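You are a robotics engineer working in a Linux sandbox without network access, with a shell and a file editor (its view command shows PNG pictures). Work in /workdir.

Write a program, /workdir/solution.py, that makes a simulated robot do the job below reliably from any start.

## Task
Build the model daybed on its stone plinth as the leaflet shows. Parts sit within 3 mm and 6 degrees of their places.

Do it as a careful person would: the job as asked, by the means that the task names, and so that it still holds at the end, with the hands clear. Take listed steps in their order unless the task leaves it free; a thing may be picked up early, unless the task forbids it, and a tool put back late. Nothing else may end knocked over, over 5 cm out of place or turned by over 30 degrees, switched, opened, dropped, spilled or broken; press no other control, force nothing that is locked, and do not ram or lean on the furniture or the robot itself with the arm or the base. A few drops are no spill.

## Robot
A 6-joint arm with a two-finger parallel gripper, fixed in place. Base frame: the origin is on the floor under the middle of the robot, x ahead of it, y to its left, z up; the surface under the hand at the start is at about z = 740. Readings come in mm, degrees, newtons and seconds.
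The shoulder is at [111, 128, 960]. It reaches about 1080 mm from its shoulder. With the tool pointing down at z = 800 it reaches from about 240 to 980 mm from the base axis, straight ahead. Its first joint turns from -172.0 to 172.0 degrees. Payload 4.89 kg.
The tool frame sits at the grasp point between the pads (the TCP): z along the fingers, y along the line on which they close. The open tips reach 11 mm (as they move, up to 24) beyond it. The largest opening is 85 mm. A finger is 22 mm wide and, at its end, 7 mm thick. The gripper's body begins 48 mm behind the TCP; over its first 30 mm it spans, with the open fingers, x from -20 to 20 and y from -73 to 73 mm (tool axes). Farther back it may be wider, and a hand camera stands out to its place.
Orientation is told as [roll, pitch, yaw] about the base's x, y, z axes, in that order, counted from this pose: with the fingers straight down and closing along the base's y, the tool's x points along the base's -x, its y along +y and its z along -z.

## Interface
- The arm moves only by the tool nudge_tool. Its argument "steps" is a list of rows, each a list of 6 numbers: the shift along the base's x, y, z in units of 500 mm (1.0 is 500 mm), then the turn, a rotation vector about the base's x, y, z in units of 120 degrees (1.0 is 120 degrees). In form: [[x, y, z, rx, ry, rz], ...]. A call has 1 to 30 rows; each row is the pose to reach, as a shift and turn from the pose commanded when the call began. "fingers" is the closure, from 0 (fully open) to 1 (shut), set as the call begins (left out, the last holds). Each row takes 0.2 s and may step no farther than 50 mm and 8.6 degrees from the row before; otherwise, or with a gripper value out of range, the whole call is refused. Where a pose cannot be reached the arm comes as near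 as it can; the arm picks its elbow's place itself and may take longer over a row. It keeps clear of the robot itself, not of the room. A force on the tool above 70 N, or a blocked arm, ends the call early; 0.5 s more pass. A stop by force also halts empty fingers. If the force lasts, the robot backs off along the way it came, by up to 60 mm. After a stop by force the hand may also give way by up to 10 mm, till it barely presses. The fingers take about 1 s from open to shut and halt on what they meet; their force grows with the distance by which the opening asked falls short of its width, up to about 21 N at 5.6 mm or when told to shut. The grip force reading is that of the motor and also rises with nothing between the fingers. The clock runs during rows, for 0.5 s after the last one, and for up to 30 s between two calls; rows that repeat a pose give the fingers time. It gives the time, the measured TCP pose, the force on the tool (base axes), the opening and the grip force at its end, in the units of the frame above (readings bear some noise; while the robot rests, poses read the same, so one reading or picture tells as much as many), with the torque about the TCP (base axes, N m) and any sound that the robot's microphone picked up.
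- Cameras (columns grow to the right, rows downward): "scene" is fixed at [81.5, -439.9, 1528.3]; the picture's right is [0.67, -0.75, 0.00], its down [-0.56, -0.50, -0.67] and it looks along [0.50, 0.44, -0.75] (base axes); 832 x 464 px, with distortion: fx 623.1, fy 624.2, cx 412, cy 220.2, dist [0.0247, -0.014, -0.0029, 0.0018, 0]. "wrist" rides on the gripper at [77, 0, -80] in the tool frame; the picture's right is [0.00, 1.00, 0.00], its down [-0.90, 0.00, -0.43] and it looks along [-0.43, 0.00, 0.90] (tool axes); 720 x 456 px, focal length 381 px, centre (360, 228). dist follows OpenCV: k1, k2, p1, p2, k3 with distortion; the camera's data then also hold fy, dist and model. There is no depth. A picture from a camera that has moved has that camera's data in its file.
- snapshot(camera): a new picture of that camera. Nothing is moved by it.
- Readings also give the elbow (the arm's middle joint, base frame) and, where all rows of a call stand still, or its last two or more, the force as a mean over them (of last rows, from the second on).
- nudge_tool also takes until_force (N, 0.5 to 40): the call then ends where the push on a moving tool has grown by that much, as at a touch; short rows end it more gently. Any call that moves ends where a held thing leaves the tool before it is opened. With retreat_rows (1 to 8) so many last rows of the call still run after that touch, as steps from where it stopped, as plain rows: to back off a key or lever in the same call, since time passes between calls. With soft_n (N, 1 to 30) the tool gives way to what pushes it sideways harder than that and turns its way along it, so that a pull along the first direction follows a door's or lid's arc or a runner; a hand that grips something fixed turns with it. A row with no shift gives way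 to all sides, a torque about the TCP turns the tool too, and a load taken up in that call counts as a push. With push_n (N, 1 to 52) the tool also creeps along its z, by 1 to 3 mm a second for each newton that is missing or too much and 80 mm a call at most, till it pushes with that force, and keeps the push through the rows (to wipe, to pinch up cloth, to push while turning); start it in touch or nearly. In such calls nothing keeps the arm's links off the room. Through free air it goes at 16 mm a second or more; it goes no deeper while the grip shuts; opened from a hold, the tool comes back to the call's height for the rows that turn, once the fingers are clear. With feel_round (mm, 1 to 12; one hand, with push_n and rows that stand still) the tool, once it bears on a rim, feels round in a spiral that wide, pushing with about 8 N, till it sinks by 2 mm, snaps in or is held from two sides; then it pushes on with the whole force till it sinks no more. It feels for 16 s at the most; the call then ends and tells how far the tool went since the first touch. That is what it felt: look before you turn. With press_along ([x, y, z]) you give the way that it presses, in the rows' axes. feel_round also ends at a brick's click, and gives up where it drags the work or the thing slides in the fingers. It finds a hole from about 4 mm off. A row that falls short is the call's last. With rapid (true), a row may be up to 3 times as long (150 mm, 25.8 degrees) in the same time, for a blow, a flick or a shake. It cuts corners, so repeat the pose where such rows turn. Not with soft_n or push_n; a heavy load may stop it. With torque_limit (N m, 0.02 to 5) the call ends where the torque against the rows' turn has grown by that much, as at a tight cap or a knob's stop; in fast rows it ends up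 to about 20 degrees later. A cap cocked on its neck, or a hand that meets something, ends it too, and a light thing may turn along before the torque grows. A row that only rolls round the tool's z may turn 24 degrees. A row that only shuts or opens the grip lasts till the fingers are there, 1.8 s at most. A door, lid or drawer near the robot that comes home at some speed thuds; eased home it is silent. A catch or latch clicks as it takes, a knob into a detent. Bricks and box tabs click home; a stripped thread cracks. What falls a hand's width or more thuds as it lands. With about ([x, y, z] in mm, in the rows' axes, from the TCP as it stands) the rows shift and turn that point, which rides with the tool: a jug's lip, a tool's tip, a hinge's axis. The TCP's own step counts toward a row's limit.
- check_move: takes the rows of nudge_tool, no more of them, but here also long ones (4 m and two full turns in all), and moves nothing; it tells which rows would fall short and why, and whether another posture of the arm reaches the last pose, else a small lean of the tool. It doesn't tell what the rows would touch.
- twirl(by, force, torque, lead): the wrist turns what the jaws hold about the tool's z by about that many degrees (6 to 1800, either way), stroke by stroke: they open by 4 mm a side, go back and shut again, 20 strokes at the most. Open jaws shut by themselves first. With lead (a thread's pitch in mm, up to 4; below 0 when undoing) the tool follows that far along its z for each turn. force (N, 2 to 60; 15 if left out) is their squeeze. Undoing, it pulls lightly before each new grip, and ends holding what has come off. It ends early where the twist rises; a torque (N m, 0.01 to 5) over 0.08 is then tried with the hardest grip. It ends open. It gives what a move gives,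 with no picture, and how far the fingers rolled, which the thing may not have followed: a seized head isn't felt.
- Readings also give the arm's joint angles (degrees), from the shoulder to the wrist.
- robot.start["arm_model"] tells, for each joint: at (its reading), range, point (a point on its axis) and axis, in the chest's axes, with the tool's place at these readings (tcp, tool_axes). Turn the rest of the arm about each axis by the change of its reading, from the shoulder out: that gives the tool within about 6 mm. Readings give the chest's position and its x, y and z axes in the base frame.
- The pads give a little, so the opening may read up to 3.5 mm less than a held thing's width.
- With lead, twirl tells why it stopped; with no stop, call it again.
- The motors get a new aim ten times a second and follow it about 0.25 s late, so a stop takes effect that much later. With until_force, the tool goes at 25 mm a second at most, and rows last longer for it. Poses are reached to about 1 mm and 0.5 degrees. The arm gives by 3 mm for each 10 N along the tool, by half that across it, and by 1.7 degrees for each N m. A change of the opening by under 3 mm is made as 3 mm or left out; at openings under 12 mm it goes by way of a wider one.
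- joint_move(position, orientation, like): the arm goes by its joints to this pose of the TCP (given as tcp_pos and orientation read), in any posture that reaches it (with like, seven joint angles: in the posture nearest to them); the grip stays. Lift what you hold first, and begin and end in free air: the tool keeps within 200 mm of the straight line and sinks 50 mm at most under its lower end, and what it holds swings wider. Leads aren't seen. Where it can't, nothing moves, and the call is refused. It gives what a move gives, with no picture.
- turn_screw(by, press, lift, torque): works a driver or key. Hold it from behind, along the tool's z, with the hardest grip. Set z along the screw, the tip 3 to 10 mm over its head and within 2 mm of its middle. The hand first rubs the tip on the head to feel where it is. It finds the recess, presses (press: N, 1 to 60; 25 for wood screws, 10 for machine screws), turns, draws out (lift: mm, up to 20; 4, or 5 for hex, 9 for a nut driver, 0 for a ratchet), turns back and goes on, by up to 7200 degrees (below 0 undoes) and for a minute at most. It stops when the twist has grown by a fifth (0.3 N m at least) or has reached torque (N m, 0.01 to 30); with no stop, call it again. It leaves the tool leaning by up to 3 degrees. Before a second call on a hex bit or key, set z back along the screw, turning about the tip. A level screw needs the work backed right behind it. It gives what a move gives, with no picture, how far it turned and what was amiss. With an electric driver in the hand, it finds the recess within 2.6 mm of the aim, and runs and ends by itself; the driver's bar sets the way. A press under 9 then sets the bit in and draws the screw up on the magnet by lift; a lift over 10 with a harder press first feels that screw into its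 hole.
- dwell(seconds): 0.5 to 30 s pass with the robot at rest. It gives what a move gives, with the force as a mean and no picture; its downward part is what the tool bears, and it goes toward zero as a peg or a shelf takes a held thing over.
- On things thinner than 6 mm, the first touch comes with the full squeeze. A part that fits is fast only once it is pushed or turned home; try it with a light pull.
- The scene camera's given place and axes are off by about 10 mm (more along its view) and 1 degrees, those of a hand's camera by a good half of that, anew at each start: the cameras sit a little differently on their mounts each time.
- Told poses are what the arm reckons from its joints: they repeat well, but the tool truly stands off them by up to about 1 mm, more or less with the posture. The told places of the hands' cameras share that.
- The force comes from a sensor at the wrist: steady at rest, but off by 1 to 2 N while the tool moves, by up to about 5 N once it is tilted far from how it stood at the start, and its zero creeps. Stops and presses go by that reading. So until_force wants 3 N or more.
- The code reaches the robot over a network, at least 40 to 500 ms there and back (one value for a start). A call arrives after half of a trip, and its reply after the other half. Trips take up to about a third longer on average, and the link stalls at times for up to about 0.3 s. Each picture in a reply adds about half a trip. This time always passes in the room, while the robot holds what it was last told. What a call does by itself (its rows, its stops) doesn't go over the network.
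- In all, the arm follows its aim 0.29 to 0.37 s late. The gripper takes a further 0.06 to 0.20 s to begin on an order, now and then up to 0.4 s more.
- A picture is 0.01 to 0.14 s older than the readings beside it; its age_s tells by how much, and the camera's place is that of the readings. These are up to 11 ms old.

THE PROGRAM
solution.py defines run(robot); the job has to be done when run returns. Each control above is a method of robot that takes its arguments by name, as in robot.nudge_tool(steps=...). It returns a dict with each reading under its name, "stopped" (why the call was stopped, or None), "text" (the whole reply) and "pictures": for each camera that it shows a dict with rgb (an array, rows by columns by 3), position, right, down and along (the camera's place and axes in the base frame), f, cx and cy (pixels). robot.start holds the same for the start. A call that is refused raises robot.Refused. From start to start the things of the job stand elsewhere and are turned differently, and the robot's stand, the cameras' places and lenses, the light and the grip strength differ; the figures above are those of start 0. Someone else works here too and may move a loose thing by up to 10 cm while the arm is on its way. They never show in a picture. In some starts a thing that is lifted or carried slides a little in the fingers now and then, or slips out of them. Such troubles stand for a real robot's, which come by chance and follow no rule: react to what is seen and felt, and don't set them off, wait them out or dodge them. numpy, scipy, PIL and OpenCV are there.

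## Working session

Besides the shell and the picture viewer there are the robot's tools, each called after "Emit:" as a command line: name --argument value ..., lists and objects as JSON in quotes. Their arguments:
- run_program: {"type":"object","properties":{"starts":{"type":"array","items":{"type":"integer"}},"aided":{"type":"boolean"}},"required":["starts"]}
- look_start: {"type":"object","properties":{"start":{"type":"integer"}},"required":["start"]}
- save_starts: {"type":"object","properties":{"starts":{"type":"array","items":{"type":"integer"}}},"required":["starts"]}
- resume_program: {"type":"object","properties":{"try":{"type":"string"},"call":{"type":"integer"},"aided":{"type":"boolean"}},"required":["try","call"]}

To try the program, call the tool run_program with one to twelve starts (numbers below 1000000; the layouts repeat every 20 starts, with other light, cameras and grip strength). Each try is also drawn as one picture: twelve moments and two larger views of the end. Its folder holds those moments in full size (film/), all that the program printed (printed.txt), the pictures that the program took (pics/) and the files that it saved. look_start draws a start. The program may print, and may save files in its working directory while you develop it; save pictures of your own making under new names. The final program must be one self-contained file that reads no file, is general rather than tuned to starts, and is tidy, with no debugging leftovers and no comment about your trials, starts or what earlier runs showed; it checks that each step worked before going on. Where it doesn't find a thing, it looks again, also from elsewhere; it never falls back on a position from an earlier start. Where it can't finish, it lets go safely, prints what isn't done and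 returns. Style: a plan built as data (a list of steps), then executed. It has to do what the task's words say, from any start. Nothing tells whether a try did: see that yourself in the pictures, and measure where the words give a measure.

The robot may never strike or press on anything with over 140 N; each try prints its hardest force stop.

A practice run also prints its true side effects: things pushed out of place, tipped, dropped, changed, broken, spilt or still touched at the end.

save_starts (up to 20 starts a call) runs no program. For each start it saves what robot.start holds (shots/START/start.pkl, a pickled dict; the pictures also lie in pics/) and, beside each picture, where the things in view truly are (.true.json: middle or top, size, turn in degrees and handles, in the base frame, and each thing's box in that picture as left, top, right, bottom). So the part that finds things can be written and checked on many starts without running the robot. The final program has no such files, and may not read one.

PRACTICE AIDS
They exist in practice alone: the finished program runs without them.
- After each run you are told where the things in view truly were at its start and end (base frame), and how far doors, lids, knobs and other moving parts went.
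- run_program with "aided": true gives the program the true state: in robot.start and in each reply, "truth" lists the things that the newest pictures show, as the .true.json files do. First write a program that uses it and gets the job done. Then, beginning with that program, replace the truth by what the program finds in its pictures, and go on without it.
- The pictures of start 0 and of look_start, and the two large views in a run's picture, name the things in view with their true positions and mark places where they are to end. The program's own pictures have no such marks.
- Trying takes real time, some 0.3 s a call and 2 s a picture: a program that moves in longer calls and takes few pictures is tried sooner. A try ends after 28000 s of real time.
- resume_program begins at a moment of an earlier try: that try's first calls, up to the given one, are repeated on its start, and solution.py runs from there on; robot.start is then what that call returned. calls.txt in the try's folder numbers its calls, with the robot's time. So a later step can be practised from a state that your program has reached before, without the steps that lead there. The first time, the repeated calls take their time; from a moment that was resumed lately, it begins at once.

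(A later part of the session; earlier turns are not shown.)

```bash
cd /workdir && cat src/a_head.py src/b_solid.py src/c_parts.py
```

```text
"""Builds the model daybed on its plinth, step by step as the leaflet shows.

Every part has a solid model. The hand camera is calibrated on the plinth, the parts are found by
fitting their models to pictures, and each grip and path is checked against what stands around.
Lengths are in mm, angles in degrees, and a pose is a 4 x 4 matrix.
"""
import copy
import functools
import itertools
import operator
from dataclasses import dataclass, replace

import cv2
import numpy as np
from scipy import ndimage
from scipy.spatial import ConvexHull
from scipy.spatial.transform import Rotation

TABLE = 740.0
X, Y, Z = np.eye(3)
DOWN = np.diag([-1.0, 1.0, -1.0])


# ---------------------------------------------------------------- poses

def unit(v):
    v = np.asarray(v, float)
    return v / np.maximum(np.linalg.norm(v, axis=-1, keepdims=True), 1e-12)


def turn(axis, degrees):
    return rotation(np.asarray(axis, float) * np.radians(degrees))


def rotation(vector):
    return cv2.Rodrigues(np.asarray(vector, float))[0]


def rotation_vector(R):
    return Rotation.from_matrix(R).as_rotvec()


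def pose(p=(0, 0, 0), R=None):
    T = np.eye(4)
    T[:3, 3] = p
    if R is not None:
        T[:3, :3] = R
    return T


def inverse(T):
    return pose(-T[:3, :3].T @ T[:3, 3], T[:3, :3].T)


def carry(T, points):
    return points @ T[:3, :3].T + T[:3, 3]


def shifted(T, by):
    return pose(T[:3, 3] + by, T[:3, :3])


def stepped(T, step):
    """T after a shift and a turn (radians) about its own origin, both in the outer frame."""
    return pose(T[:3, 3] + step[:3], rotation(step[3:]) @ T[:3, :3])


def step_between(A, B):
    return np.r_[B[:3, 3] - A[:3, 3], rotation_vector(B[:3, :3] @ A[:3, :3].T)]


def apart(A, B):
    """Distance and angle between two poses."""
    cosine = (np.trace(B[:3, :3] @ A[:3, :3].T) - 1) / 2
    return np.linalg.norm(B[:3, 3] - A[:3, 3]), np.degrees(np.arccos(np.clip(cosine, -1, 1)))


def bearing(v):
    return np.degrees(np.arctan2(v[1], v[0]))


def heading(degrees):
    return np.array([np.cos(np.radians(degrees)), np.sin(np.radians(degrees)), 0.0])


def wrapped(degrees):
    return (degrees + 180) % 360 - 180


def slope(v):
    """Angle between a direction and the upward one."""
    return np.degrees(np.arccos(np.clip(v[2], -1, 1)))


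# ---------------------------------------------------------------- solids

WOOD, CLOTH, YELLOW, STONE, PLAIN = range(5)


class Piece:
    """A convex piece of a solid. On a rounded one only the outline counts as an edge."""

    def __init__(self, corners, colour=WOOD, rounded=False):
        corners = np.array(corners, float)
        hull = ConvexHull(corners)
        _, first, face = np.unique(np.round(hull.equations, 4) + 0.0, axis=0, return_index=True,
                                   return_inverse=True)
        face = face.ravel()
        self.normals, self.offsets = hull.equations[first, :3], -hull.equations[first, 3]
        self.corners, self.colour, self.rounded = corners[hull.vertices], colour, rounded
        self.triangles = corners[hull.simplices]
        self.edges = []
        for i, (triangle, neighbours) in enumerate(zip(hull.simplices, hull.neighbors)):
            for k, j in enumerate(neighbours):
                if i < j and face[i] != face[j]:
                    bend = self.normals[face[i]] @ self.normals[face[j]]
                    self.edges.append((*corners[np.delete(triangle, k)], rounded and bend > 0.5))


def box(x, y, z, **more):
    return Piece(list(itertools.product(x, y, z)), **more)


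def both(half):
    return -half, half


def stack(*levels, **more):
    """The hull of flat outlines, each given with its height."""
    return Piece([(x, y, z) for outline, z in levels for x, y in outline], **more)


def oblong(hx, hy, x=0.0, y=0.0):
    return [(x - hx, y - hy), (x + hx, y - hy), (x + hx, y + hy), (x - hx, y + hy)]


def circle(radius, x=0.0, y=0.0, sides=12):
    return [(x, y) + radius * heading(a)[:2] for a in (np.arange(sides) + 0.5) * 360 / sides]


def soft_oblong(hx, hy, radius, sides=3):
    return [np.array([sx * (hx - radius), sy * (hy - radius)]) + radius * heading(a)[:2] * (sx, sy)
            for sx in (-1, 1) for sy in (-1, 1) for a in np.linspace(0, 90, sides + 1)]


def rim(outline, z):
    return np.array([(x, y, z) for x, y in outline])


def along(a, b, spacing):
    n = max(1, int(round(np.linalg.norm(b - a) / spacing)))
    return a + (b - a) * ((np.arange(n) + 0.5) / n)[:, None]


class Solid:
    """A union of convex pieces, with the rims of its holes. Edges under `sunk` are not looked for."""

    def __init__(self, pieces, rims=(), spacing=2.0, sunk=-1.0):
        self.pieces, self.rims, self.spacing, self.sunk = pieces, rims, spacing, sunk
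        self.normals = np.vstack([p.normals for p in pieces]).astype(np.float32)
        self.offsets = np.concatenate([p.offsets for p in pieces]).astype(np.float32)
        self.starts = np.cumsum([0] + [len(p.offsets) for p in pieces[:-1]])
        self.colours = np.array([p.colour for p in pieces])
        self.corners = np.vstack([p.corners for p in pieces])
        self.low, self.high = self.corners.min(0), self.corners.max(0)
        self.middle = (self.low + self.high) / 2
        self.radius = np.linalg.norm(self.corners - self.middle, axis=1).max()
        self.lengthwise = np.eye(3)[np.argmax(self.high - self.low)]
        self.made = {}

    def distance(self, points):
        """Signed distance from the solid; short of the true one off its corners."""
        heights = self.normals @ points.T.astype(np.float32) - self.offsets[:, None]
        ends = [*self.starts[1:], len(heights)]
        return np.min([heights[a:b].max(0) for a, b in zip(self.starts, ends)], axis=0)

    def hits(self, points, eye, through=False):
        """For each piece and point: does the piece lie between the point and the eye?"""
        height = self.normals @ points.T.astype(np.float32)
        room = self.offsets[:, None] - (0.0 if through else 0.08) - height
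        rate = (self.normals @ eye.astype(np.float32))[:, None] - height
        t = room / np.where(np.abs(rate) < 1e-6, 1e-6, rate)
        inward = rate < -1e-6
        entry, leave = np.where(inward, t, -np.inf), np.where(inward, np.inf, t)
        ends = [*self.starts[1:], len(t)]
        entry = np.array([entry[a:b].max(0) for a, b in zip(self.starts, ends)])
        leave = np.array([leave[a:b].min(0) for a, b in zip(self.starts, ends)])
        return (entry < leave) & (entry < 1) & (through | (leave > 0.002))

    def edge_samples(self):
        """Points on the true edges, their directions, and which are rounded or rims."""
        if 'edges' not in self.made:
            rows = [(p, unit(b - a), soft, False) for piece in self.pieces
                    for a, b, soft in piece.edges for p in along(a, b, self.spacing) if p[2] > self.sunk]
            points, tangents = (np.array([r[i] for r in rows]) for i in (0, 1))
            u = unit(np.cross(tangents, (0.31, 0.57, 0.76)))
            v = np.cross(tangents, u)
            ring = [self.distance(points + 0.3 * (np.cos(a) * u + np.sin(a) * v)) < 0
                    for a in np.arange(72) * np.pi / 36 + 0.013]
            filled = np.sum(ring, axis=0)
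            _, first = np.unique(np.round(points / (0.6 * self.spacing)), axis=0, return_index=True)
            rows = [rows[i] for i in sorted(first) if filled[i] < 66 and abs(filled[i] - 36) > 1]
            rows += [(p, unit(b - a), False, True) for loop in self.rims
                     for a, b in zip(loop, np.roll(loop, 1, axis=0))
                     for p in along(a, b, min(self.spacing, 1.5))]
            self.made['edges'] = tuple(np.array(column) for column in zip(*rows))
        return self.made['edges']

    def skin(self, spacing):
        """Points spread over the surface."""
        if spacing not in self.made:
            points = []
            for piece in self.pieces:
                for a, b, c in piece.triangles:
                    longest = max(np.linalg.norm(e) for e in (b - a, c - a, c - b))
                    n = int(2 * longest / spacing) + 1
                    i, j = np.nonzero(np.add.outer(np.arange(n + 1), np.arange(n + 1)) <= n)
                    points.append(a + np.outer(i / n, b - a) + np.outer(j / n, c - a))
            points = np.vstack(points)
            points = points[self.distance(points) > -0.5]
            points = points[np.argsort(-np.linalg.norm(points - self.middle, axis=1))]
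            _, first = np.unique(np.floor(points / spacing + 0.37), axis=0, return_index=True)
            self.made[spacing] = points[first]
        return self.made[spacing]


def resting(solid, R, place, z=TABLE):
    """The pose of a solid so turned, with its middle over a place and its lowest point at a height."""
    corners = solid.corners @ R.T
    middle = (corners.min(0) + corners.max(0)) / 2
    return pose((place[0] - middle[0], place[1] - middle[1], z - corners[:, 2].min()), R)


# ---------------------------------------------------------------- the kit

PIN_X, PIN_Y = 104.0, 45.0
PINS = [(x, y) for x in both(PIN_X) for y in both(PIN_Y)]


def tenon(hx, hy, x=0.0):
    return stack((oblong(hx - 1, hy - 1, x), 0), (oblong(hx, hy, x), 1.5), (oblong(hx, hy, x), 10))


def valance(half, arcs, top):
    """The scalloped board under an apron."""
    span = 2 * half / arcs
    pieces = [box(both(half), both(3), (3.6, top))]
    for x in np.linspace(-half, half, arcs + 1):
        ends = [(np.clip(x + dx, -half, half), z) for dx, z in ((0, 0), (-0.3 * span, 3.6), (0.3 * span, 3.6))]
        pieces.append(Piece([(px, y, z) for px, z in ends for y in both(3)]))
    return pieces


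def padded(hx, hy, height, colour, x=0.0, bevel=1.2):
    def outline(inset):
        return [p + (x, 0) for p in soft_oblong(hx - inset, hy - inset, 1.5, 1)]
    return stack((outline(bevel), 0), (outline(0), bevel), (outline(0), height - bevel),
                 (outline(bevel), height), colour=colour, rounded=True)


PLINTH = Solid([box(both(130), both(70), (0, 16), colour=STONE)],
               [rim(oblong(5.5, 5.5, x, y), 16) for x, y in PINS], spacing=3.0, sunk=15)
PLINTH_SPACE = Solid([box(both(130), both(70), (0, 200), colour=PLAIN)])
LEG = Solid([tenon(5, 5),
             stack((oblong(9, 9), 10), (oblong(9, 9), 14), (oblong(7, 7), 17)),
             stack((oblong(7, 7), 17), (oblong(9, 9), 27), (oblong(9, 9), 40)),
             stack((circle(3.05), 40), (circle(3.05), 58), (circle(1.5), 61), rounded=True)], spacing=1.0)
SHORT_APRON = Solid([box(both(54), both(9), (12, 17)), box(both(35.5), both(9), (17, 22)),
                     *valance(35, 3, 12)],
                    [rim(circle(3.6, x), z) for x in both(PIN_Y) for z in (12, 17)], spacing=1.5)
LONG_APRON = Solid([box(both(113), both(9), (17, 22)), *valance(94, 5, 17)],
                   [rim(circle(3.6, x), z) for x in both(PIN_X) for z in (17, 22)])
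FRAME = Solid([box(both(115), (s * 38, s * 56), (0, 12)) for s in (-1, 1)]
              + [box((s * 97, s * 115), both(38), (0, 12)) for s in (-1, 1)]
              + [box((x - 7, x + 7), both(38), (0, 8)) for x in (-62, 0, 62)],
              [rim(circle(3.6, x, y), 12) for x, y in PINS]
              + [rim(oblong(12.5, 3, x, 47), 12) for x in both(55)]
              + [rim(oblong(3, 20.5, x, -5), 12) for x in both(106)], spacing=3.0)
RED_PAD, YELLOW_PAD = (Solid([padded(96.5, 18.5, 12, colour)], spacing=3.0) for colour in (CLOTH, YELLOW))
BOLSTER = Solid([stack(*[(outline, z) for z in (0, 14.5)], colour=colour, rounded=True) for outline, colour in (
    (oblong(19.6, 7.6), CLOTH),
    *(([(s * x, y) for x, y in soft_oblong(34.5, 7.6, 3, 2) if x > 0] + [(s * 19.6, y) for y in both(7.6)], YELLOW)
      for s in (-1, 1)))],
    [rim([(x, y) for y in both(7)], 14.5) for x in both(19.6)], spacing=1.5)
CUSHION = Solid([stack(*[(soft_oblong(half, half, 8.2), z) for half, z in ((16, 0), (17.4, 7), (16.5, 13.3))],
                       colour=YELLOW, rounded=True)], spacing=1.5)
LOW_TABLE = Solid([box(both(35), both(23), (20, 24)), box(both(33), both(21), (14, 20))]
                  + [stack((oblong(3, 3, x, y), 0), (oblong(3, 3, x, y), 14))
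                     for x in both(30) for y in both(18)], spacing=1.5)
BACKREST = Solid([box(both(110), both(4), (10, 39)), box(both(52), both(4), (39, 45)),
                  tenon(12, 2.5, -55), tenon(12, 2.5, 55)])
ARMREST = Solid([box(both(47), both(4), (10, 27)), box((-20, 47), both(4), (27, 36)), tenon(20, 2.5)],
                spacing=1.5)


# The bench: fixed holders, told from the middle of the backrest's one, with y toward the leaflet.
HOLDERS = [Solid([box(both(85), both(12), (0, 12), colour=PLAIN)], sunk=11),
           Solid([box(both(114), (-120, -40), (0, 3), colour=PLAIN)]
                 + [box((s * 100, s * 114), (-120, -40), (0, 22), colour=PLAIN) for s in (-1, 1)], sunk=11),
           Solid([box((170, 279), (-55, 25), (0, 3), colour=PLAIN)]
                 + [box((x, x + 14), (-55, 25), (0, 22), colour=PLAIN) for x in (170, 265)], sunk=11),
           Solid([box((169, 201), (-302, -118), (0, 12), colour=PLAIN)],
                 [rim(oblong(5.75, 5.75, 185, y), 12) for y in (-282, -234, -186, -138)], sunk=11),
           Solid([box((236, 308), (-284, -216), (0, 12), colour=PLAIN)], sunk=11)]
# How parts stand in their holders, and the racks' outer top edges, with x pointing away from the rack.
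RACKED = {'backrest': [pose((0, 0, 2))], 'armrest': [pose((x, -250, 2), turn(Z, 90)) for x in (249, 295)],
          'long apron': [pose((0, y, 5)) for y in (-55, -105)]}
LEDGES = [pose((x, y, 22), turn(Z, yaw))
          for x, y, yaw in ((-114, -80, 180), (114, -80, 0), (170, -15, 180), (279, -15, 0))]
# The parts of another kit stand to the right: a rack of posts, a roof and a base.
OTHER_KIT = Solid([box((450, 590), (-314, -234), (0, 12), colour=PLAIN),
                   box((461, 579), (-307, -241), (0, 160), colour=PLAIN),
                   stack(*[([(520, -92) + radius * heading(a)[:2] for a in range(0, 360, 60)], z)
                           for radius, z in ((98, 0), (98, 14), (12, 70))], colour=PLAIN),
                   box((615, 860), (-340, -100), (0, 60), colour=PLAIN)])
WALLS = Solid([box((-700, -467), (-1200, 500), (0, 1500), colour=PLAIN),
               box((-700, 1500), (255, 500), (0, 1500), colour=PLAIN)])
BENCH = rim([(-455, -600), (600, -600), (600, 240), (-455, 240)], 0)
# A leaflet leans on its stand; it is told from the middle of its lower edge.
LEAFLET = Solid([stack((oblong(214, 104, 0, 98), 0), (oblong(214, 28, 0, 174), 268), colour=PLAIN)])


@dataclass(eq=False)
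class Pinch:
    """A way to hold a part: the axis closed along, where the faces lie on it, and where the tips may
    be on the other two. These axes may be turned about x by a `roll`. A `rough` pinch only serves to
    set the part down better."""
    axis: int
    faces: tuple
    spots: tuple
    heights: tuple
    cost: float = 0.0
    rough: bool = False
    roll: float = 0.0


@dataclass(eq=False)
class Kind:
    """A kind of part: how many there are, its turns that look alike, and how it may lie and be held.

    The rounder its edges, the greater the `doubt` in what a picture shows of it between the fingers;
    a `rail` shows only its edge there, and a `soft` part has no sharp outline at all. What can't be stood up in one go has `perches`: pairs of poses on
    the bench. Let go in the first, it tips into the second, in which it can be taken properly. `parks`
    are the ways to leave it on the bare table, the best first.
    """
    name: str
    solid: Solid
    count: int
    alike: int
    rests: list
    pinches: list
    doubt: float = 0.02
    rail: bool = False
    soft: bool = False
    perches: list = ()
    parks: list = (np.eye(3),)

    def flips(self, T):
        """A pose, and the one end for end if that is easily taken for it."""
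        return [T, T @ pose(R=turn(Z, 180))] if self.alike == 1 else [T]

    def twins(self, T):
        return [T @ pose(R=turn(Z, 360 * i / self.alike)) for i in range(self.alike)]

    def nearest(self, T, other):
        """That twin of a pose which is turned most like another pose."""
        return min(self.twins(T), key=lambda twin: apart(twin, other)[1])


def rolled(*angles, about=X):
    return [turn(about, angle) for angle in angles]


def mirrored(*values):
    return sorted({s * value for value in values for s in (-1, 1)})


def propped(height, *places):
    """Perches of a rail that lies aslant on a ledge, its foot outward; it touches at this height and place."""
    flat = np.array([-Y, Z, -X]).T
    return [[ledge @ pose(R=turn(Y, angle)) @ pose(4 * Z, flat @ turn(Z, face)) @ pose((-x, 0, -z))
             for angle, z in ((30, height), (50, 30.5))] for ledge in LEDGES for face in (0, 180) for x in places]


def teetering(apron, rolls, *places):
    """Perches of an apron that lies across its rack, rolled on to one edge of its top board."""
    top = Solid(apron.pieces[:1])
    return [[resting(top, turn(Z, yaw) @ R, place, 22) for R in rolled(roll, 0)]
            for roll in rolls for yaw in (0, 180) for place in places]


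PAD_PINCHES = [Pinch(1, both(18.5), mirrored(30), (2, 5.5, 7.5)),
               Pinch(1, both(18.5), mirrored(0, 50, 70), (5.5, 7.5), 1)]
KINDS = {kind.name: kind for kind in (
    Kind('seat frame', FRAME, 1, 1, rolled(0),
         [Pinch(0, both(7), mirrored(0), (1.8, 3.5)), Pinch(0, both(7), mirrored(15), (1.8, 3.5), 1)]),
    Kind('red pad', RED_PAD, 1, 2, rolled(0), PAD_PINCHES, doubt=0.6),
    Kind('yellow pad', YELLOW_PAD, 1, 2, rolled(0), PAD_PINCHES, doubt=0.6),
    Kind('long apron', LONG_APRON, 2, 2, rolled(0, 71, 180),
         [Pinch(1, both(9), mirrored(40), (11, 15)), Pinch(1, both(9), mirrored(0, 20, 60, 75), (11, 15), 1),
          Pinch(1, both(9), mirrored(0, 40, 75), (20,), 1, rough=True),
          Pinch(1, both(3), mirrored(19, 56), (8, 11), 0.5, rough=True),
          *(Pinch(2, (-0.4, 23.2), mirrored(19, 56), (-1.2 * s,), 1, rough=True, roll=19 * s) for s in (-1, 1))],
         perches=teetering(LONG_APRON, both(50), (0, -80)), parks=rolled(71, 119)),
    Kind('backrest', BACKREST, 1, 2, rolled(0, 90, 40),
         [Pinch(1, both(4), mirrored(45), (24, 29)), Pinch(1, both(4), mirrored(0, 60), (24, 29), 1),
          Pinch(2, (10, 45), mirrored(0, 25), mirrored(1, 2.5), rough=True),
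          Pinch(2, (10, 39), mirrored(82, 100), mirrored(1, 2.5), 1, rough=True)],
         rail=True, perches=propped(30, -20, 20), parks=rolled(90)),
    Kind('low table', LOW_TABLE, 1, 2, rolled(0, 90, 180),
         [Pinch(1, both(23), mirrored(0, 15), (12, 16)), Pinch(0, both(35), mirrored(0, 10), (12, 16), 0.2),
          Pinch(0, both(35), range(-18, 19, 6), (12, 16, 20), 1, rough=True),
          Pinch(0, both(33), range(-18, 19, 6), (8, 11, 14, 17), 1, rough=True)],
         parks=rolled(0, 90, 180)),
    Kind('short apron', SHORT_APRON, 2, 2, rolled(0, 63, 90, 180),
         [Pinch(1, both(9), mirrored(0, 10, 22), (9, 12, 15)),
          Pinch(0, both(35.25), range(-14, 15, 2), range(-6, 34, 2), 1, rough=True)],
         perches=teetering(SHORT_APRON, mirrored(0, 30, 50), (224.5, -15)), parks=rolled(0, 90, 180)),
    Kind('armrest', ARMREST, 2, 1, rolled(0, 90, -90, 40, -40),
         [Pinch(1, both(4), (0, 10, 20, 33), (16, 24, 28, 30)), Pinch(1, both(4), (-35, -20), (16, 20), 0.5),
          Pinch(2, (10, 36), (33, 37), mirrored(1, 2.5), rough=True),
          Pinch(2, (10, 27), (-33, -37), mirrored(1, 2.5), 0.5, rough=True),
          Pinch(0, (-20, 47), range(-8, 9, 2), range(30, 45, 2), 1, rough=True)],
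         rail=True, perches=propped(27, -23), parks=rolled(90, -90)),
    Kind('bolster', BOLSTER, 2, 2, rolled(0),
         [Pinch(1, both(8), mirrored(0, 12, 24), (3, 6)), Pinch(0, both(35), mirrored(0), (3, 6), 0.5),
          Pinch(1, both(8), mirrored(0, 12, 24, 36), (6, 9, 11), 1, rough=True),
          Pinch(0, both(35), mirrored(0, 6), (6, 9, 11), 1, rough=True)],
         soft=True),
    Kind('cushion', CUSHION, 2, 4, rolled(0),
         [Pinch(axis, both(17.85), mirrored(0, 5), (3, 5)) for axis in (0, 1)]
         + [Pinch(axis, both(17.85), mirrored(0, 5, 10), (5, 7, 8.5, 10), 1, rough=True) for axis in (0, 1)],
         soft=True),
    Kind('leg', LEG, 4, 4, rolled(0, 55, 90, about=Y),
         [Pinch(axis, both(9), mirrored(0, 4, 8), (19, 24, 29, 33)) for axis in (0, 1)],
         parks=rolled(0, 90, about=Y)))}
```

```bash
cd /workdir && cat src/d_vision.py src/e_arm.py
```

```text
# ---------------------------------------------------------------- the hand's shape

def tip_reach(gap):
    """How far the finger tips stand beyond the TCP at an opening."""
    return np.sqrt(57.5 ** 2 - (gap / 2 - 5.5) ** 2) - 33.0


@functools.cache
def finger_pieces(gap):
    h, e = gap / 2, tip_reach(gap)
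    knuckle = (np.interp(gap, (0, 25, 55, 85), (48, 57, 58, 59.5)),
               np.interp(gap, (0, 25, 55, 85), (-61.5, -66.6, -75, -84)))

    def link(side, a, b, radius, half):
        ends = [p for end in (a, b) for p in circle(radius, *end, sides=6)]
        return Piece([(x, side * y, z) for x in both(half) for y, z in ends], PLAIN)

    pieces = []
    for side in (-1, 1):
        pieces += [box(both(11), (side * h, side * (h + 7)), (e - 38, e), colour=PLAIN),
                   box(both(9), (side * (h + 7), side * (h + 13.5)), (e - 40, e - 5), colour=PLAIN),
                   link(side, (h + 8, e - 45), (h + 24, e - 49), 7.5, 15),
                   link(side, (h + 24, e - 49), knuckle, 7.5, 15),
                   link(side, (h + 8, e - 45), (13, -80), 7.0, 19.5)]
    return pieces


BODY = Solid([stack((oblong(22, 24), -46), (oblong(22, 44), -83), (oblong(35, 44), -96)),
              stack((circle(51), -96), (circle(51), -290)),
              box((60, 106), both(21), (-116, -70)), box((-56, 70), both(18), (-122, -78))])


@functools.cache
def hand_skin(gap, spacing=2.0):
    """Points on the hand in the tool frame, closest at the finger tips."""
    pieces = finger_pieces(gap)
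    tips, links = pieces[:2] + pieces[5:7], pieces[2:5] + pieces[7:]
    return np.vstack([Solid(tips).skin(spacing), Solid(links).skin(spacing + 4),
                      BODY.skin(spacing + 8)]).astype(np.float32)


# ---------------------------------------------------------------- pictures

MOUNT = pose((77, 0, -80), turn(Z, 90) @ turn(X, -25.46))


def chroma(rgb):
    smooth = cv2.GaussianBlur(rgb.astype(np.float32), (0, 0), 0.8) + 4
    log = np.log(smooth)
    return log[..., 0] - log[..., 1], log[..., 1] - log[..., 2], smooth[..., 0]


def table_chroma(rgb):
    """The table's tint in a picture: it stands for the camera's colour cast."""
    a, b, red = chroma(rgb)
    like = (a > 0.08) & (a < 0.42) & (b > 0.18) & (b < 0.5) & (b > 0.85 * a) & (red > 60)
    return (np.median(a[like]), np.median(b[like])) if like.sum() > 2000 else (0.22, 0.32)


def ramp(value, low, high):
    return np.clip((value - low) / (high - low), 0, 1)


class Camera:
    """What is known of the hand camera: its true seat relative to the told one, and its tint."""

    def __init__(self, tint):
        self.seat, self.tint = np.eye(4), tint


class View:
    """A picture with its place, sorted into the colours of the kit."""

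    distrust = 0.5  # of an outline that has its own colour beyond it

    def __init__(self, picture, camera, gap):
        axes = np.array([picture['right'], picture['down'], picture['along']]).T
        self.told = pose(picture['position'], Rotation.from_matrix(axes).as_matrix())
        self.camera, self.gap, self.rgb = camera, gap, picture['rgb']
        self.f = picture['f']
        self.centre = np.array([picture['cx'], picture['cy']]) - 0.5
        self.size = np.array(self.rgb.shape[1::-1])
        self.smooth = cv2.GaussianBlur(self.rgb.astype(np.float32), (0, 0), 0.6)
        a, b, red = chroma(self.rgb)
        a, b = a - camera.tint[0], b - camera.tint[1]
        self.colours = cv2.merge([
            ramp(a - 0.6 * b, 0.09, 0.2) * ramp(a, -0.02, 0.05),
            ramp(0.6 * b - a, 0.14, 0.24) * ramp(b, 0.08, 0.16),
            ramp(-a, 0.12, 0.18) * ramp(0.6 * b - a, 0.02, 0.06) * ramp(-b, 0, 0.1) * ramp(red, 25, 40),
            ramp(-a, 0.06, 0.11) * ramp(-b, 0.14, 0.2)])
        self.mask_hand()

    @property
    def place(self):
        return self.told @ self.camera.seat

    @property
    def tool(self):
        return self.told @ inverse(MOUNT)

    def crowded(self):
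        """This view, for a thing that is seen against others of its colour."""
        view = copy.copy(self)
        view.distrust = 0.0
        return view

    def project(self, points):
        T = self.place
        local = (points - T[:3, 3]) @ T[:3, :3]
        depth = np.maximum(local[:, 2], 1.0)
        return local[:, :2] / depth[:, None] * self.f + self.centre, local[:, 2]

    def blot(self, image, pieces, T, margin):
        """Zeroes the image where the pieces show, and a margin (px) around."""
        for piece in pieces:
            uv, depth = self.project(carry(T, piece.corners))
            if depth.min() > 5:
                outline = cv2.convexHull(np.round(np.clip(uv, -3000, 3000) * 8).astype(np.int32))
                cv2.fillConvexPoly(image, outline, 0, shift=3)
                cv2.polylines(image, [outline], True, 0, 2 * margin, shift=3)

    def mask_hand(self):
        free = np.pad(np.ones(self.size[::-1] - 6, np.uint8), 3)
        self.blot(free, finger_pieces(round(self.gap)), self.tool, 5)
        self.free = free > 0

    def shows(self, uv):
        u, v = np.clip(np.round(uv), 0, self.size - 1).astype(int).T
        return self.free[v, u]


# ---------------------------------------------------------------- fitting models to pictures

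CHANNEL = np.array([0, 0, 1, 2, -1])


@dataclass
class Edges:
    """The edge samples of a solid that a view shows; the normals of an outline point outward."""
    points: np.ndarray
    uv: np.ndarray
    normal: np.ndarray
    outline: np.ndarray
    rim: np.ndarray
    channel: np.ndarray


def seen_edges(solid, T, view, others=(), pitch=2.5):
    eye = view.place[:3, 3]
    local_eye = carry(inverse(T), eye)
    points, tangents, rounded, rims = solid.edge_samples()
    stride = max(1, int(pitch * np.linalg.norm(local_eye - solid.middle) / view.f / solid.spacing))
    index = np.arange(0, len(points), stride)
    uv, depth = view.project(carry(T, points[index]))
    index = index[view.shows(uv) & (depth > 20)]
    across = np.cross(tangents[index], unit(local_eye - points[index]))
    index = index[np.linalg.norm(across, axis=1) > 0.3]
    if len(index) < 4:
        return None
    index = index[~solid.hits(points[index], local_eye).any(0)]
    for other, place in others:
        if len(index):
            back = inverse(place)
            index = index[~other.hits(carry(back @ T, points[index]), carry(back, eye)).any(0)]
    if len(index) < 4:
        return None
    p = points[index]
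    across = unit(np.cross(tangents[index], local_eye - p))
    ahead, behind = (solid.hits(p + s * across, local_eye, through=True) for s in (0.25, -0.25))
    outline = (ahead.any(0) != behind.any(0)) & ~rims[index]
    across[ahead.any(0) & outline] *= -1
    channel = CHANNEL[solid.colours[(ahead | behind).argmax(0)]]
    world = carry(T, p)
    uv = view.project(world)[0]
    run = unit(view.project(carry(T, p + 0.2 * tangents[index]))[0] - uv)
    normal = np.c_[-run[:, 1], run[:, 0]]
    normal *= np.sign(((view.project(carry(T, p + 0.2 * across))[0] - uv) * normal).sum(1))[:, None]
    keep = outline | ~rounded[index]
    return Edges(world[keep], uv[keep], normal[keep], outline[keep], rims[index][keep], channel[keep])


def profiles(image, edges, steps):
    grid = (edges.uv[:, None] + steps[None, :, None] * edges.normal[:, None]).astype(np.float32)
    return cv2.remap(image, grid[..., 0], grid[..., 1], cv2.INTER_LINEAR,
                     borderMode=cv2.BORDER_REPLICATE)


def match_edges(edges, view, reach):
    """How far along its normal each sample finds an edge in the picture, and how clear that is."""
    pace = 0.5 if reach < 6 else 1.0
    pad = int(2 / pace)
    n = int(np.ceil(reach / pace))
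    steps = np.arange(-n - pad, n + pad + 1) * pace
    rows = np.arange(len(edges.uv))
    shade = profiles(view.smooth, edges, steps)
    k = int(1 / pace)
    change = np.linalg.norm(shade[:, 2 * k:] - shade[:, :-2 * k], axis=2)
    change = change[:, pad - k - 1:change.shape[1] - (pad - k - 1)]
    level = np.linalg.norm(shade[:, 2 * pad:] + shade[:, :-2 * pad], axis=2) / 2
    before, here, after = change[:, :-2], change[:, 1:-1], change[:, 2:]
    contrast = here / (level + 40)
    clear = (here >= before) * (here > after) * ramp(contrast, 0.03, 0.14)
    own = profiles(view.colours, edges, steps)[rows, :, np.maximum(edges.channel, 0)]
    inside, outside = own[:, :-2 * pad], own[:, 2 * pad:]
    coloured = (edges.outline & (edges.channel >= 0))[:, None]
    if reach < 6:
        clear *= np.where(coloured, (0.25 + 0.75 * inside) * (1 - view.distrust * outside), 0.6)
    else:
        clear *= np.where(coloured, inside * (1 - outside), 0.3 * edges.rim[:, None])
    steps = steps[pad:-pad]
    best = (clear * (1 + contrast) * np.exp(-(steps / reach) ** 2)).argmax(1)
    a, b, c = before[rows, best], here[rows, best], after[rows, best]
    found = steps[best] + pace * np.clip(0.5 * (a - c) / np.minimum(a - 2 * b + c, -1e-6), -0.5, 0.5)
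    return found, clear[rows, best] * view.shows(edges.uv + found[:, None] * edges.normal)


def pull(edges, view):
    """How each sample's place along its normal changes as its point moves (px per mm)."""
    T = view.place
    local = (edges.points - T[:3, 3]) @ T[:3, :3]
    scaled = edges.normal * view.f / local[:, 2:]
    return np.c_[scaled, -(scaled * local[:, :2]).sum(1) / local[:, 2]] @ T[:3, :3].T


def solve(J, found, weight, scale, prior, wanted):
    """A robust least-squares step; the prior pulls it toward the wanted one."""
    step = np.zeros(J.shape[1])
    for width in (2.0, 1.4, 1.0, 1.0):
        w = weight / (1 + ((found - J @ step) / (width * scale)) ** 2) ** 2
        information = (J * w[:, None]).T @ J
        step = np.linalg.solve(information + prior, J.T @ (w * found) + prior @ wanted)
    return step, information


def stiffness(shift, angle):
    """The prior for spreads along (mm) and about (degrees) the three axes."""
    return np.diag(1 / np.r_[np.ones(3) * shift, np.radians(np.ones(3) * angle)] ** 2)


FREE, UNTILTED = stiffness(15, 20), stiffness(15, (0.01, 0.01, 20))
SLIDING = stiffness((15, 15, 0.3), (0.01, 0.01, 10))
SEATED = stiffness((4, 4, 1), (1, 1, 5))
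COARSE, FINE = (10, 8, 6, 4, 3), (4, 3, 2, 2)


def alone(solid):
    return [(solid, np.eye(4))]


def group_edges(group, T, view, others, pitch=2.5):
    """The edges that a view shows of solids that are fixed to one another."""
    placed = [(solid, T @ local) for solid, local in group]
    found = [seen_edges(*member, view, [*others, *(m for m in placed if m is not member)], pitch)
             for member in placed]
    found = [vars(edges).values() for edges in found if edges is not None and len(edges.uv)]
    return Edges(*map(np.concatenate, zip(*found))) if found else None


def fit(group, T, views, prior, reaches, others=()):
    """Moves a group of solids till their edges lie on those in the views."""
    anchor = T
    for reach in reaches:
        rows = []
        for view in views:
            edges = group_edges(group, T, view, others, max(2.5, 0.6 * reach))
            if edges is not None:
                g = pull(edges, view)
                found, clear = match_edges(edges, view, reach)
                rows.append((np.c_[g, np.cross(edges.points - T[:3, 3], g)], found,
                             clear * min(1, 60 / len(clear))))
        if not rows:
            break
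        J, found, weight = (np.concatenate(column) for column in zip(*rows))
        step, _ = solve(J, found, weight * 3 / reach, 0.45 * reach, prior, step_between(T, anchor))
        T = stepped(T, step)
    return T


def likeness(group, T, views, others=()):
    """How well the views bear out a pose: near 1 if its outline is found all round."""
    found, total = 0.0, 1e-6
    for view in views:
        edges = group_edges(group, T, view, others)
        if edges is not None:
            offset, clear = match_edges(edges, view, 2)
            clear = clear * ramp(-np.abs(offset), -2.0, -0.6)
            outer = edges.outline & (edges.channel >= 0)
            found += clear[outer].sum() + 0.5 * (clear[~outer] / 0.6 - 0.4).sum()
            total += outer.sum() + 0.15 * (~outer).sum()
    return found / total


def refit(group, poses, views, prior, others=()):
    """The likeliest pose near some given ones, and its likeness; a fit near the first one is favoured."""
    tried = [fit(group, poses[0], views, prior, FINE, others)]
    tried += [fit(group, T, views, prior, COARSE + FINE, others) for T in poses]
    scores = np.array([likeness(group, T, views, others) for T in tried])
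    best = np.argmax(scores + 0.03 * (np.arange(len(tried)) == 0))
    return tried[best], scores[best]


def calibrate(camera, views, plinth, reaches):
    """Fits the camera's seat and the plinth's pose together. Returns that pose and the misfit (px)."""
    prior = np.diag(np.r_[np.diag(stiffness(30, (0.3, 0.3, 30))), np.diag(stiffness(10, 2))])
    for reach in reaches:
        rows = []
        for view in views:
            edges = seen_edges(PLINTH, plinth, view)
            if edges is not None:
                C, g = view.place, pull(edges, view)
                own, local = g @ C[:3, :3], carry(inverse(C), edges.points)
                J = np.c_[g, np.cross(edges.points - plinth[:3, 3], g), -own, -np.cross(local, own)]
                rows.append((J, *match_edges(edges, view, reach)))
        J, found, weight = (np.concatenate(column) for column in zip(*rows))
        step, _ = solve(J, found, weight * 2 / reach ** 2, 0.45 * reach, prior, np.zeros(12))
        plinth = stepped(plinth, step[:6])
        camera.seat = camera.seat @ pose(step[6:9], rotation(step[9:]))
        for view in views:
            view.mask_hand()
    return plinth, np.sqrt(np.average((found - J @ step) ** 2, weights=weight + 1e-9))


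# ---------------------------------------------------------------- the arm

GIVE = 0.3  # mm that the arm gives for each newton


class Trouble(Exception):
    """Something did not go as planned; the step may be tried again."""


class Kinematics:
    """Joint angles of the arm, elbow up, for stacks of tool poses."""

    def __init__(self, start):
        model = start['arm_model']
        points = np.array(model['point']) + start['chest position']
        self.base = points[0]
        side = np.array(model['axis'][1])

        def in_plane(v):
            return np.linalg.norm(v - side * (v @ side))

        self.upper, self.fore = in_plane(points[3] - points[1]), in_plane(points[4] - points[3])
        self.offset = (points[5] - points[0]) @ side
        to_tcp = np.array(model['tcp']) + start['chest position'] - points[5]
        self.wrist, self.hand = abs(to_tcp @ model['axis'][5]), abs(to_tcp @ model['axis'][6])

    def solve(self, poses):
        """Angles (swing, shoulder, elbow, pitch, bend, roll) and the middles of the wrist's links."""
        x, z = poses[:, :3, 0], poses[:, :3, 2]
        centre = poses[:, :3, 3] - self.hand * z
        c = centre - self.base
        flat = np.maximum(np.hypot(c[:, 0], c[:, 1]), self.offset + 1)
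        swing = np.arctan2(c[:, 1], c[:, 0]) - np.arcsin(self.offset / flat)
        out = np.c_[np.cos(swing), np.sin(swing), 0 * swing]
        side = np.cross(Z, out)
        u = unit(np.cross(z, side))
        w = c - self.wrist * u
        r, h = (w * out).sum(1), w[:, 2]
        cosine = (r ** 2 + h ** 2 - self.upper ** 2 - self.fore ** 2) / (2 * self.upper * self.fore)
        elbow = np.arccos(np.clip(cosine, -1, 1))
        shoulder = np.arctan2(r, h) - np.arctan2(self.fore * np.sin(elbow),
                                                 self.upper + self.fore * np.cos(elbow))
        pitch = shoulder + elbow + np.pi / 2 - np.arctan2((u * out).sum(1), u[:, 2])
        bend = np.arccos(np.clip((z * side).sum(1), -1, 1))
        roll = np.arctan2(-(x * np.cross(z, u)).sum(1), -(x * u).sum(1))
        second = centre - self.wrist * u
        links = np.stack([centre, second, second - (self.offset - 7) * side], axis=1)
        return np.degrees(np.c_[swing, shoulder, elbow, pitch, bend, roll]), links, r

    def reaches(self, poses, chart, spare=1.0):
        """Can the arm take these poses, clear of itself and the room? A goal wants something to spare."""
        q, links, out = self.solve(poses)
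        swing, _, elbow, pitch, bend, roll = q.T
        folded = np.abs(pitch - 88)
        return ((elbow > 5 + 12 * spare) & (elbow < 156 - 6 * spare) & (out > 100 + 10 * spare)
                & (folded < 143 - 5 * spare) & (np.abs(roll) < 173 - 4 * spare) & (np.abs(swing) < 107 - 3 * spare)
                & (bend > 18 + 4 * spare) & (bend < 143 - 4 * spare - 14 * ramp(folded, 60, 110))
                & (chart.over(links, 60).min(1) > 68 + 10 * spare))


def leaning(axis):
    """The shortest turn from straight down to this tool axis."""
    normal = np.cross(-Z, axis)
    return rotation(unit(normal) * np.arctan2(np.linalg.norm(normal), -axis[2]))


def yaw_of(T):
    return bearing((leaning(T[:3, 2]).T @ T[:3, :3] @ DOWN)[:, 0])


def upright(p, yaw, tilt=0.0):
    """A tool pose whose camera looks toward the yaw; a tilt leans the fingers that way too."""
    return pose(p, turn(Z, yaw) @ turn(Y, -tilt) @ DOWN)


def straight(A, B, pace=46.0, swing=7.8):
    step = step_between(A, B)
    n = int(np.ceil(max(np.linalg.norm(step[:3]) / pace, np.degrees(np.linalg.norm(step[3:])) / swing, 1)))
    return [stepped(A, step * (i + 1) / n) for i in range(n)]


class Arm:
    """Sends poses to the robot and keeps its last readings."""

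    def __init__(self, robot):
        self.robot, self.kin = robot, Kinematics(robot.start)
        self.read(robot.start)
        self.aim, self.opening = self.pose, self.gap
        self.camera = Camera(table_chroma(robot.start['pictures']['wrist']['rgb']))
        self.biases = []

    def read(self, reply):
        self.reply, self.gap = reply, reply['finger_gap']
        self.force = np.array(reply.get('mean force', reply['force']), float)
        R = Rotation.from_euler('xyz', reply['orientation'], degrees=True).as_matrix() @ DOWN
        self.pose = pose(reply['tcp_pos'], R)

    def follow(self, poses, opening=None, **options):
        """Goes through the poses. False if a call was stopped or fell short."""
        if opening is not None:
            self.opening = float(np.clip(opening, 0, 85.3))
            options['fingers'] = 1 - self.opening / 85.3
        for first in range(0, len(poses), 30):
            batch = poses[first:first + 30]
            steps = [step_between(self.aim, T) for T in batch]
            rows = [[*map(float, s[:3] / 500), *map(float, np.degrees(s[3:]) / 120)] for s in steps]
            self.read(self.robot.nudge_tool(steps=rows, **options))
            self.aim = batch[-1]
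            distance, angle = apart(self.pose, self.aim)
            if self.reply['stopped'] or distance > 4 + GIVE * np.linalg.norm(self.force) or angle > 2:
                if 'until_force' not in options: log('  !short', distance, angle, self.reply['text'][-200:])  #DBG
                self.aim = self.pose
                return False
        return True

    def line(self, T, pace=46.0, rest=0, **options):
        return self.follow(straight(self.aim, T, pace) + [T] * rest, **options)

    def swing(self, A, B):
        """Poses on an arc round the robot from A to B; the wrist rolls the way that its joint allows."""
        rolls = self.kin.solve(np.array([A, B]))[0]
        first, last = yaw_of(A), yaw_of(B)
        last += 360 * np.round((first + np.diff(rolls[:, 0] - rolls[:, 5])[0] - last) / 360)
        lean = np.degrees(np.arccos(np.clip(A[:3, 2] @ B[:3, 2], -1, 1)))
        a, b = (np.array([np.hypot(*T[:2, 3]), bearing(T[:3, 3]), T[2, 3]]) for T in (A, B))
        length = np.linalg.norm((b - a) * (1, np.radians(max(a[0], b[0])), 1))
        n = int(np.ceil(max(length / 46, np.hypot(last - first, 1.2 * lean) / 7.0, 1)))
        poses = []
        for t in np.arange(1, n + 1) / n:
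            axis, (radius, angle, height) = unit(A[:3, 2] * (1 - t) + B[:3, 2] * t), a + t * (b - a)
            poses.append(pose(radius * heading(angle) + height * Z,
                              leaning(axis) @ turn(Z, first + t * (last - first)) @ DOWN))
        return [T for pair in zip([A] + poses, poses) for T in straight(*pair, 48, 8.3)]

    def look(self):
        """A picture from the hand. Its told place is brought into the frame of the tool's readings."""
        view = View(self.robot.snapshot(camera='wrist')['pictures']['wrist'], self.camera, self.gap)
        bias = view.tool[:3, 3] - self.pose[:3, 3]
        self.biases.append(bias)
        view.told = shifted(view.told, -(bias + np.mean(self.biases[-25:], axis=0)) / 2)
        view.mask_hand()
        return view


def aimed(point, distance, azimuth, elevation, seat=np.eye(4)):
    """The tool pose at which the camera looks at a point."""
    T = upright((0, 0, 0), azimuth, 90 - elevation - 25.46)
    camera = T @ MOUNT @ seat
    return shifted(T, point - distance * camera[:3, 2] - camera[:3, 3])
```

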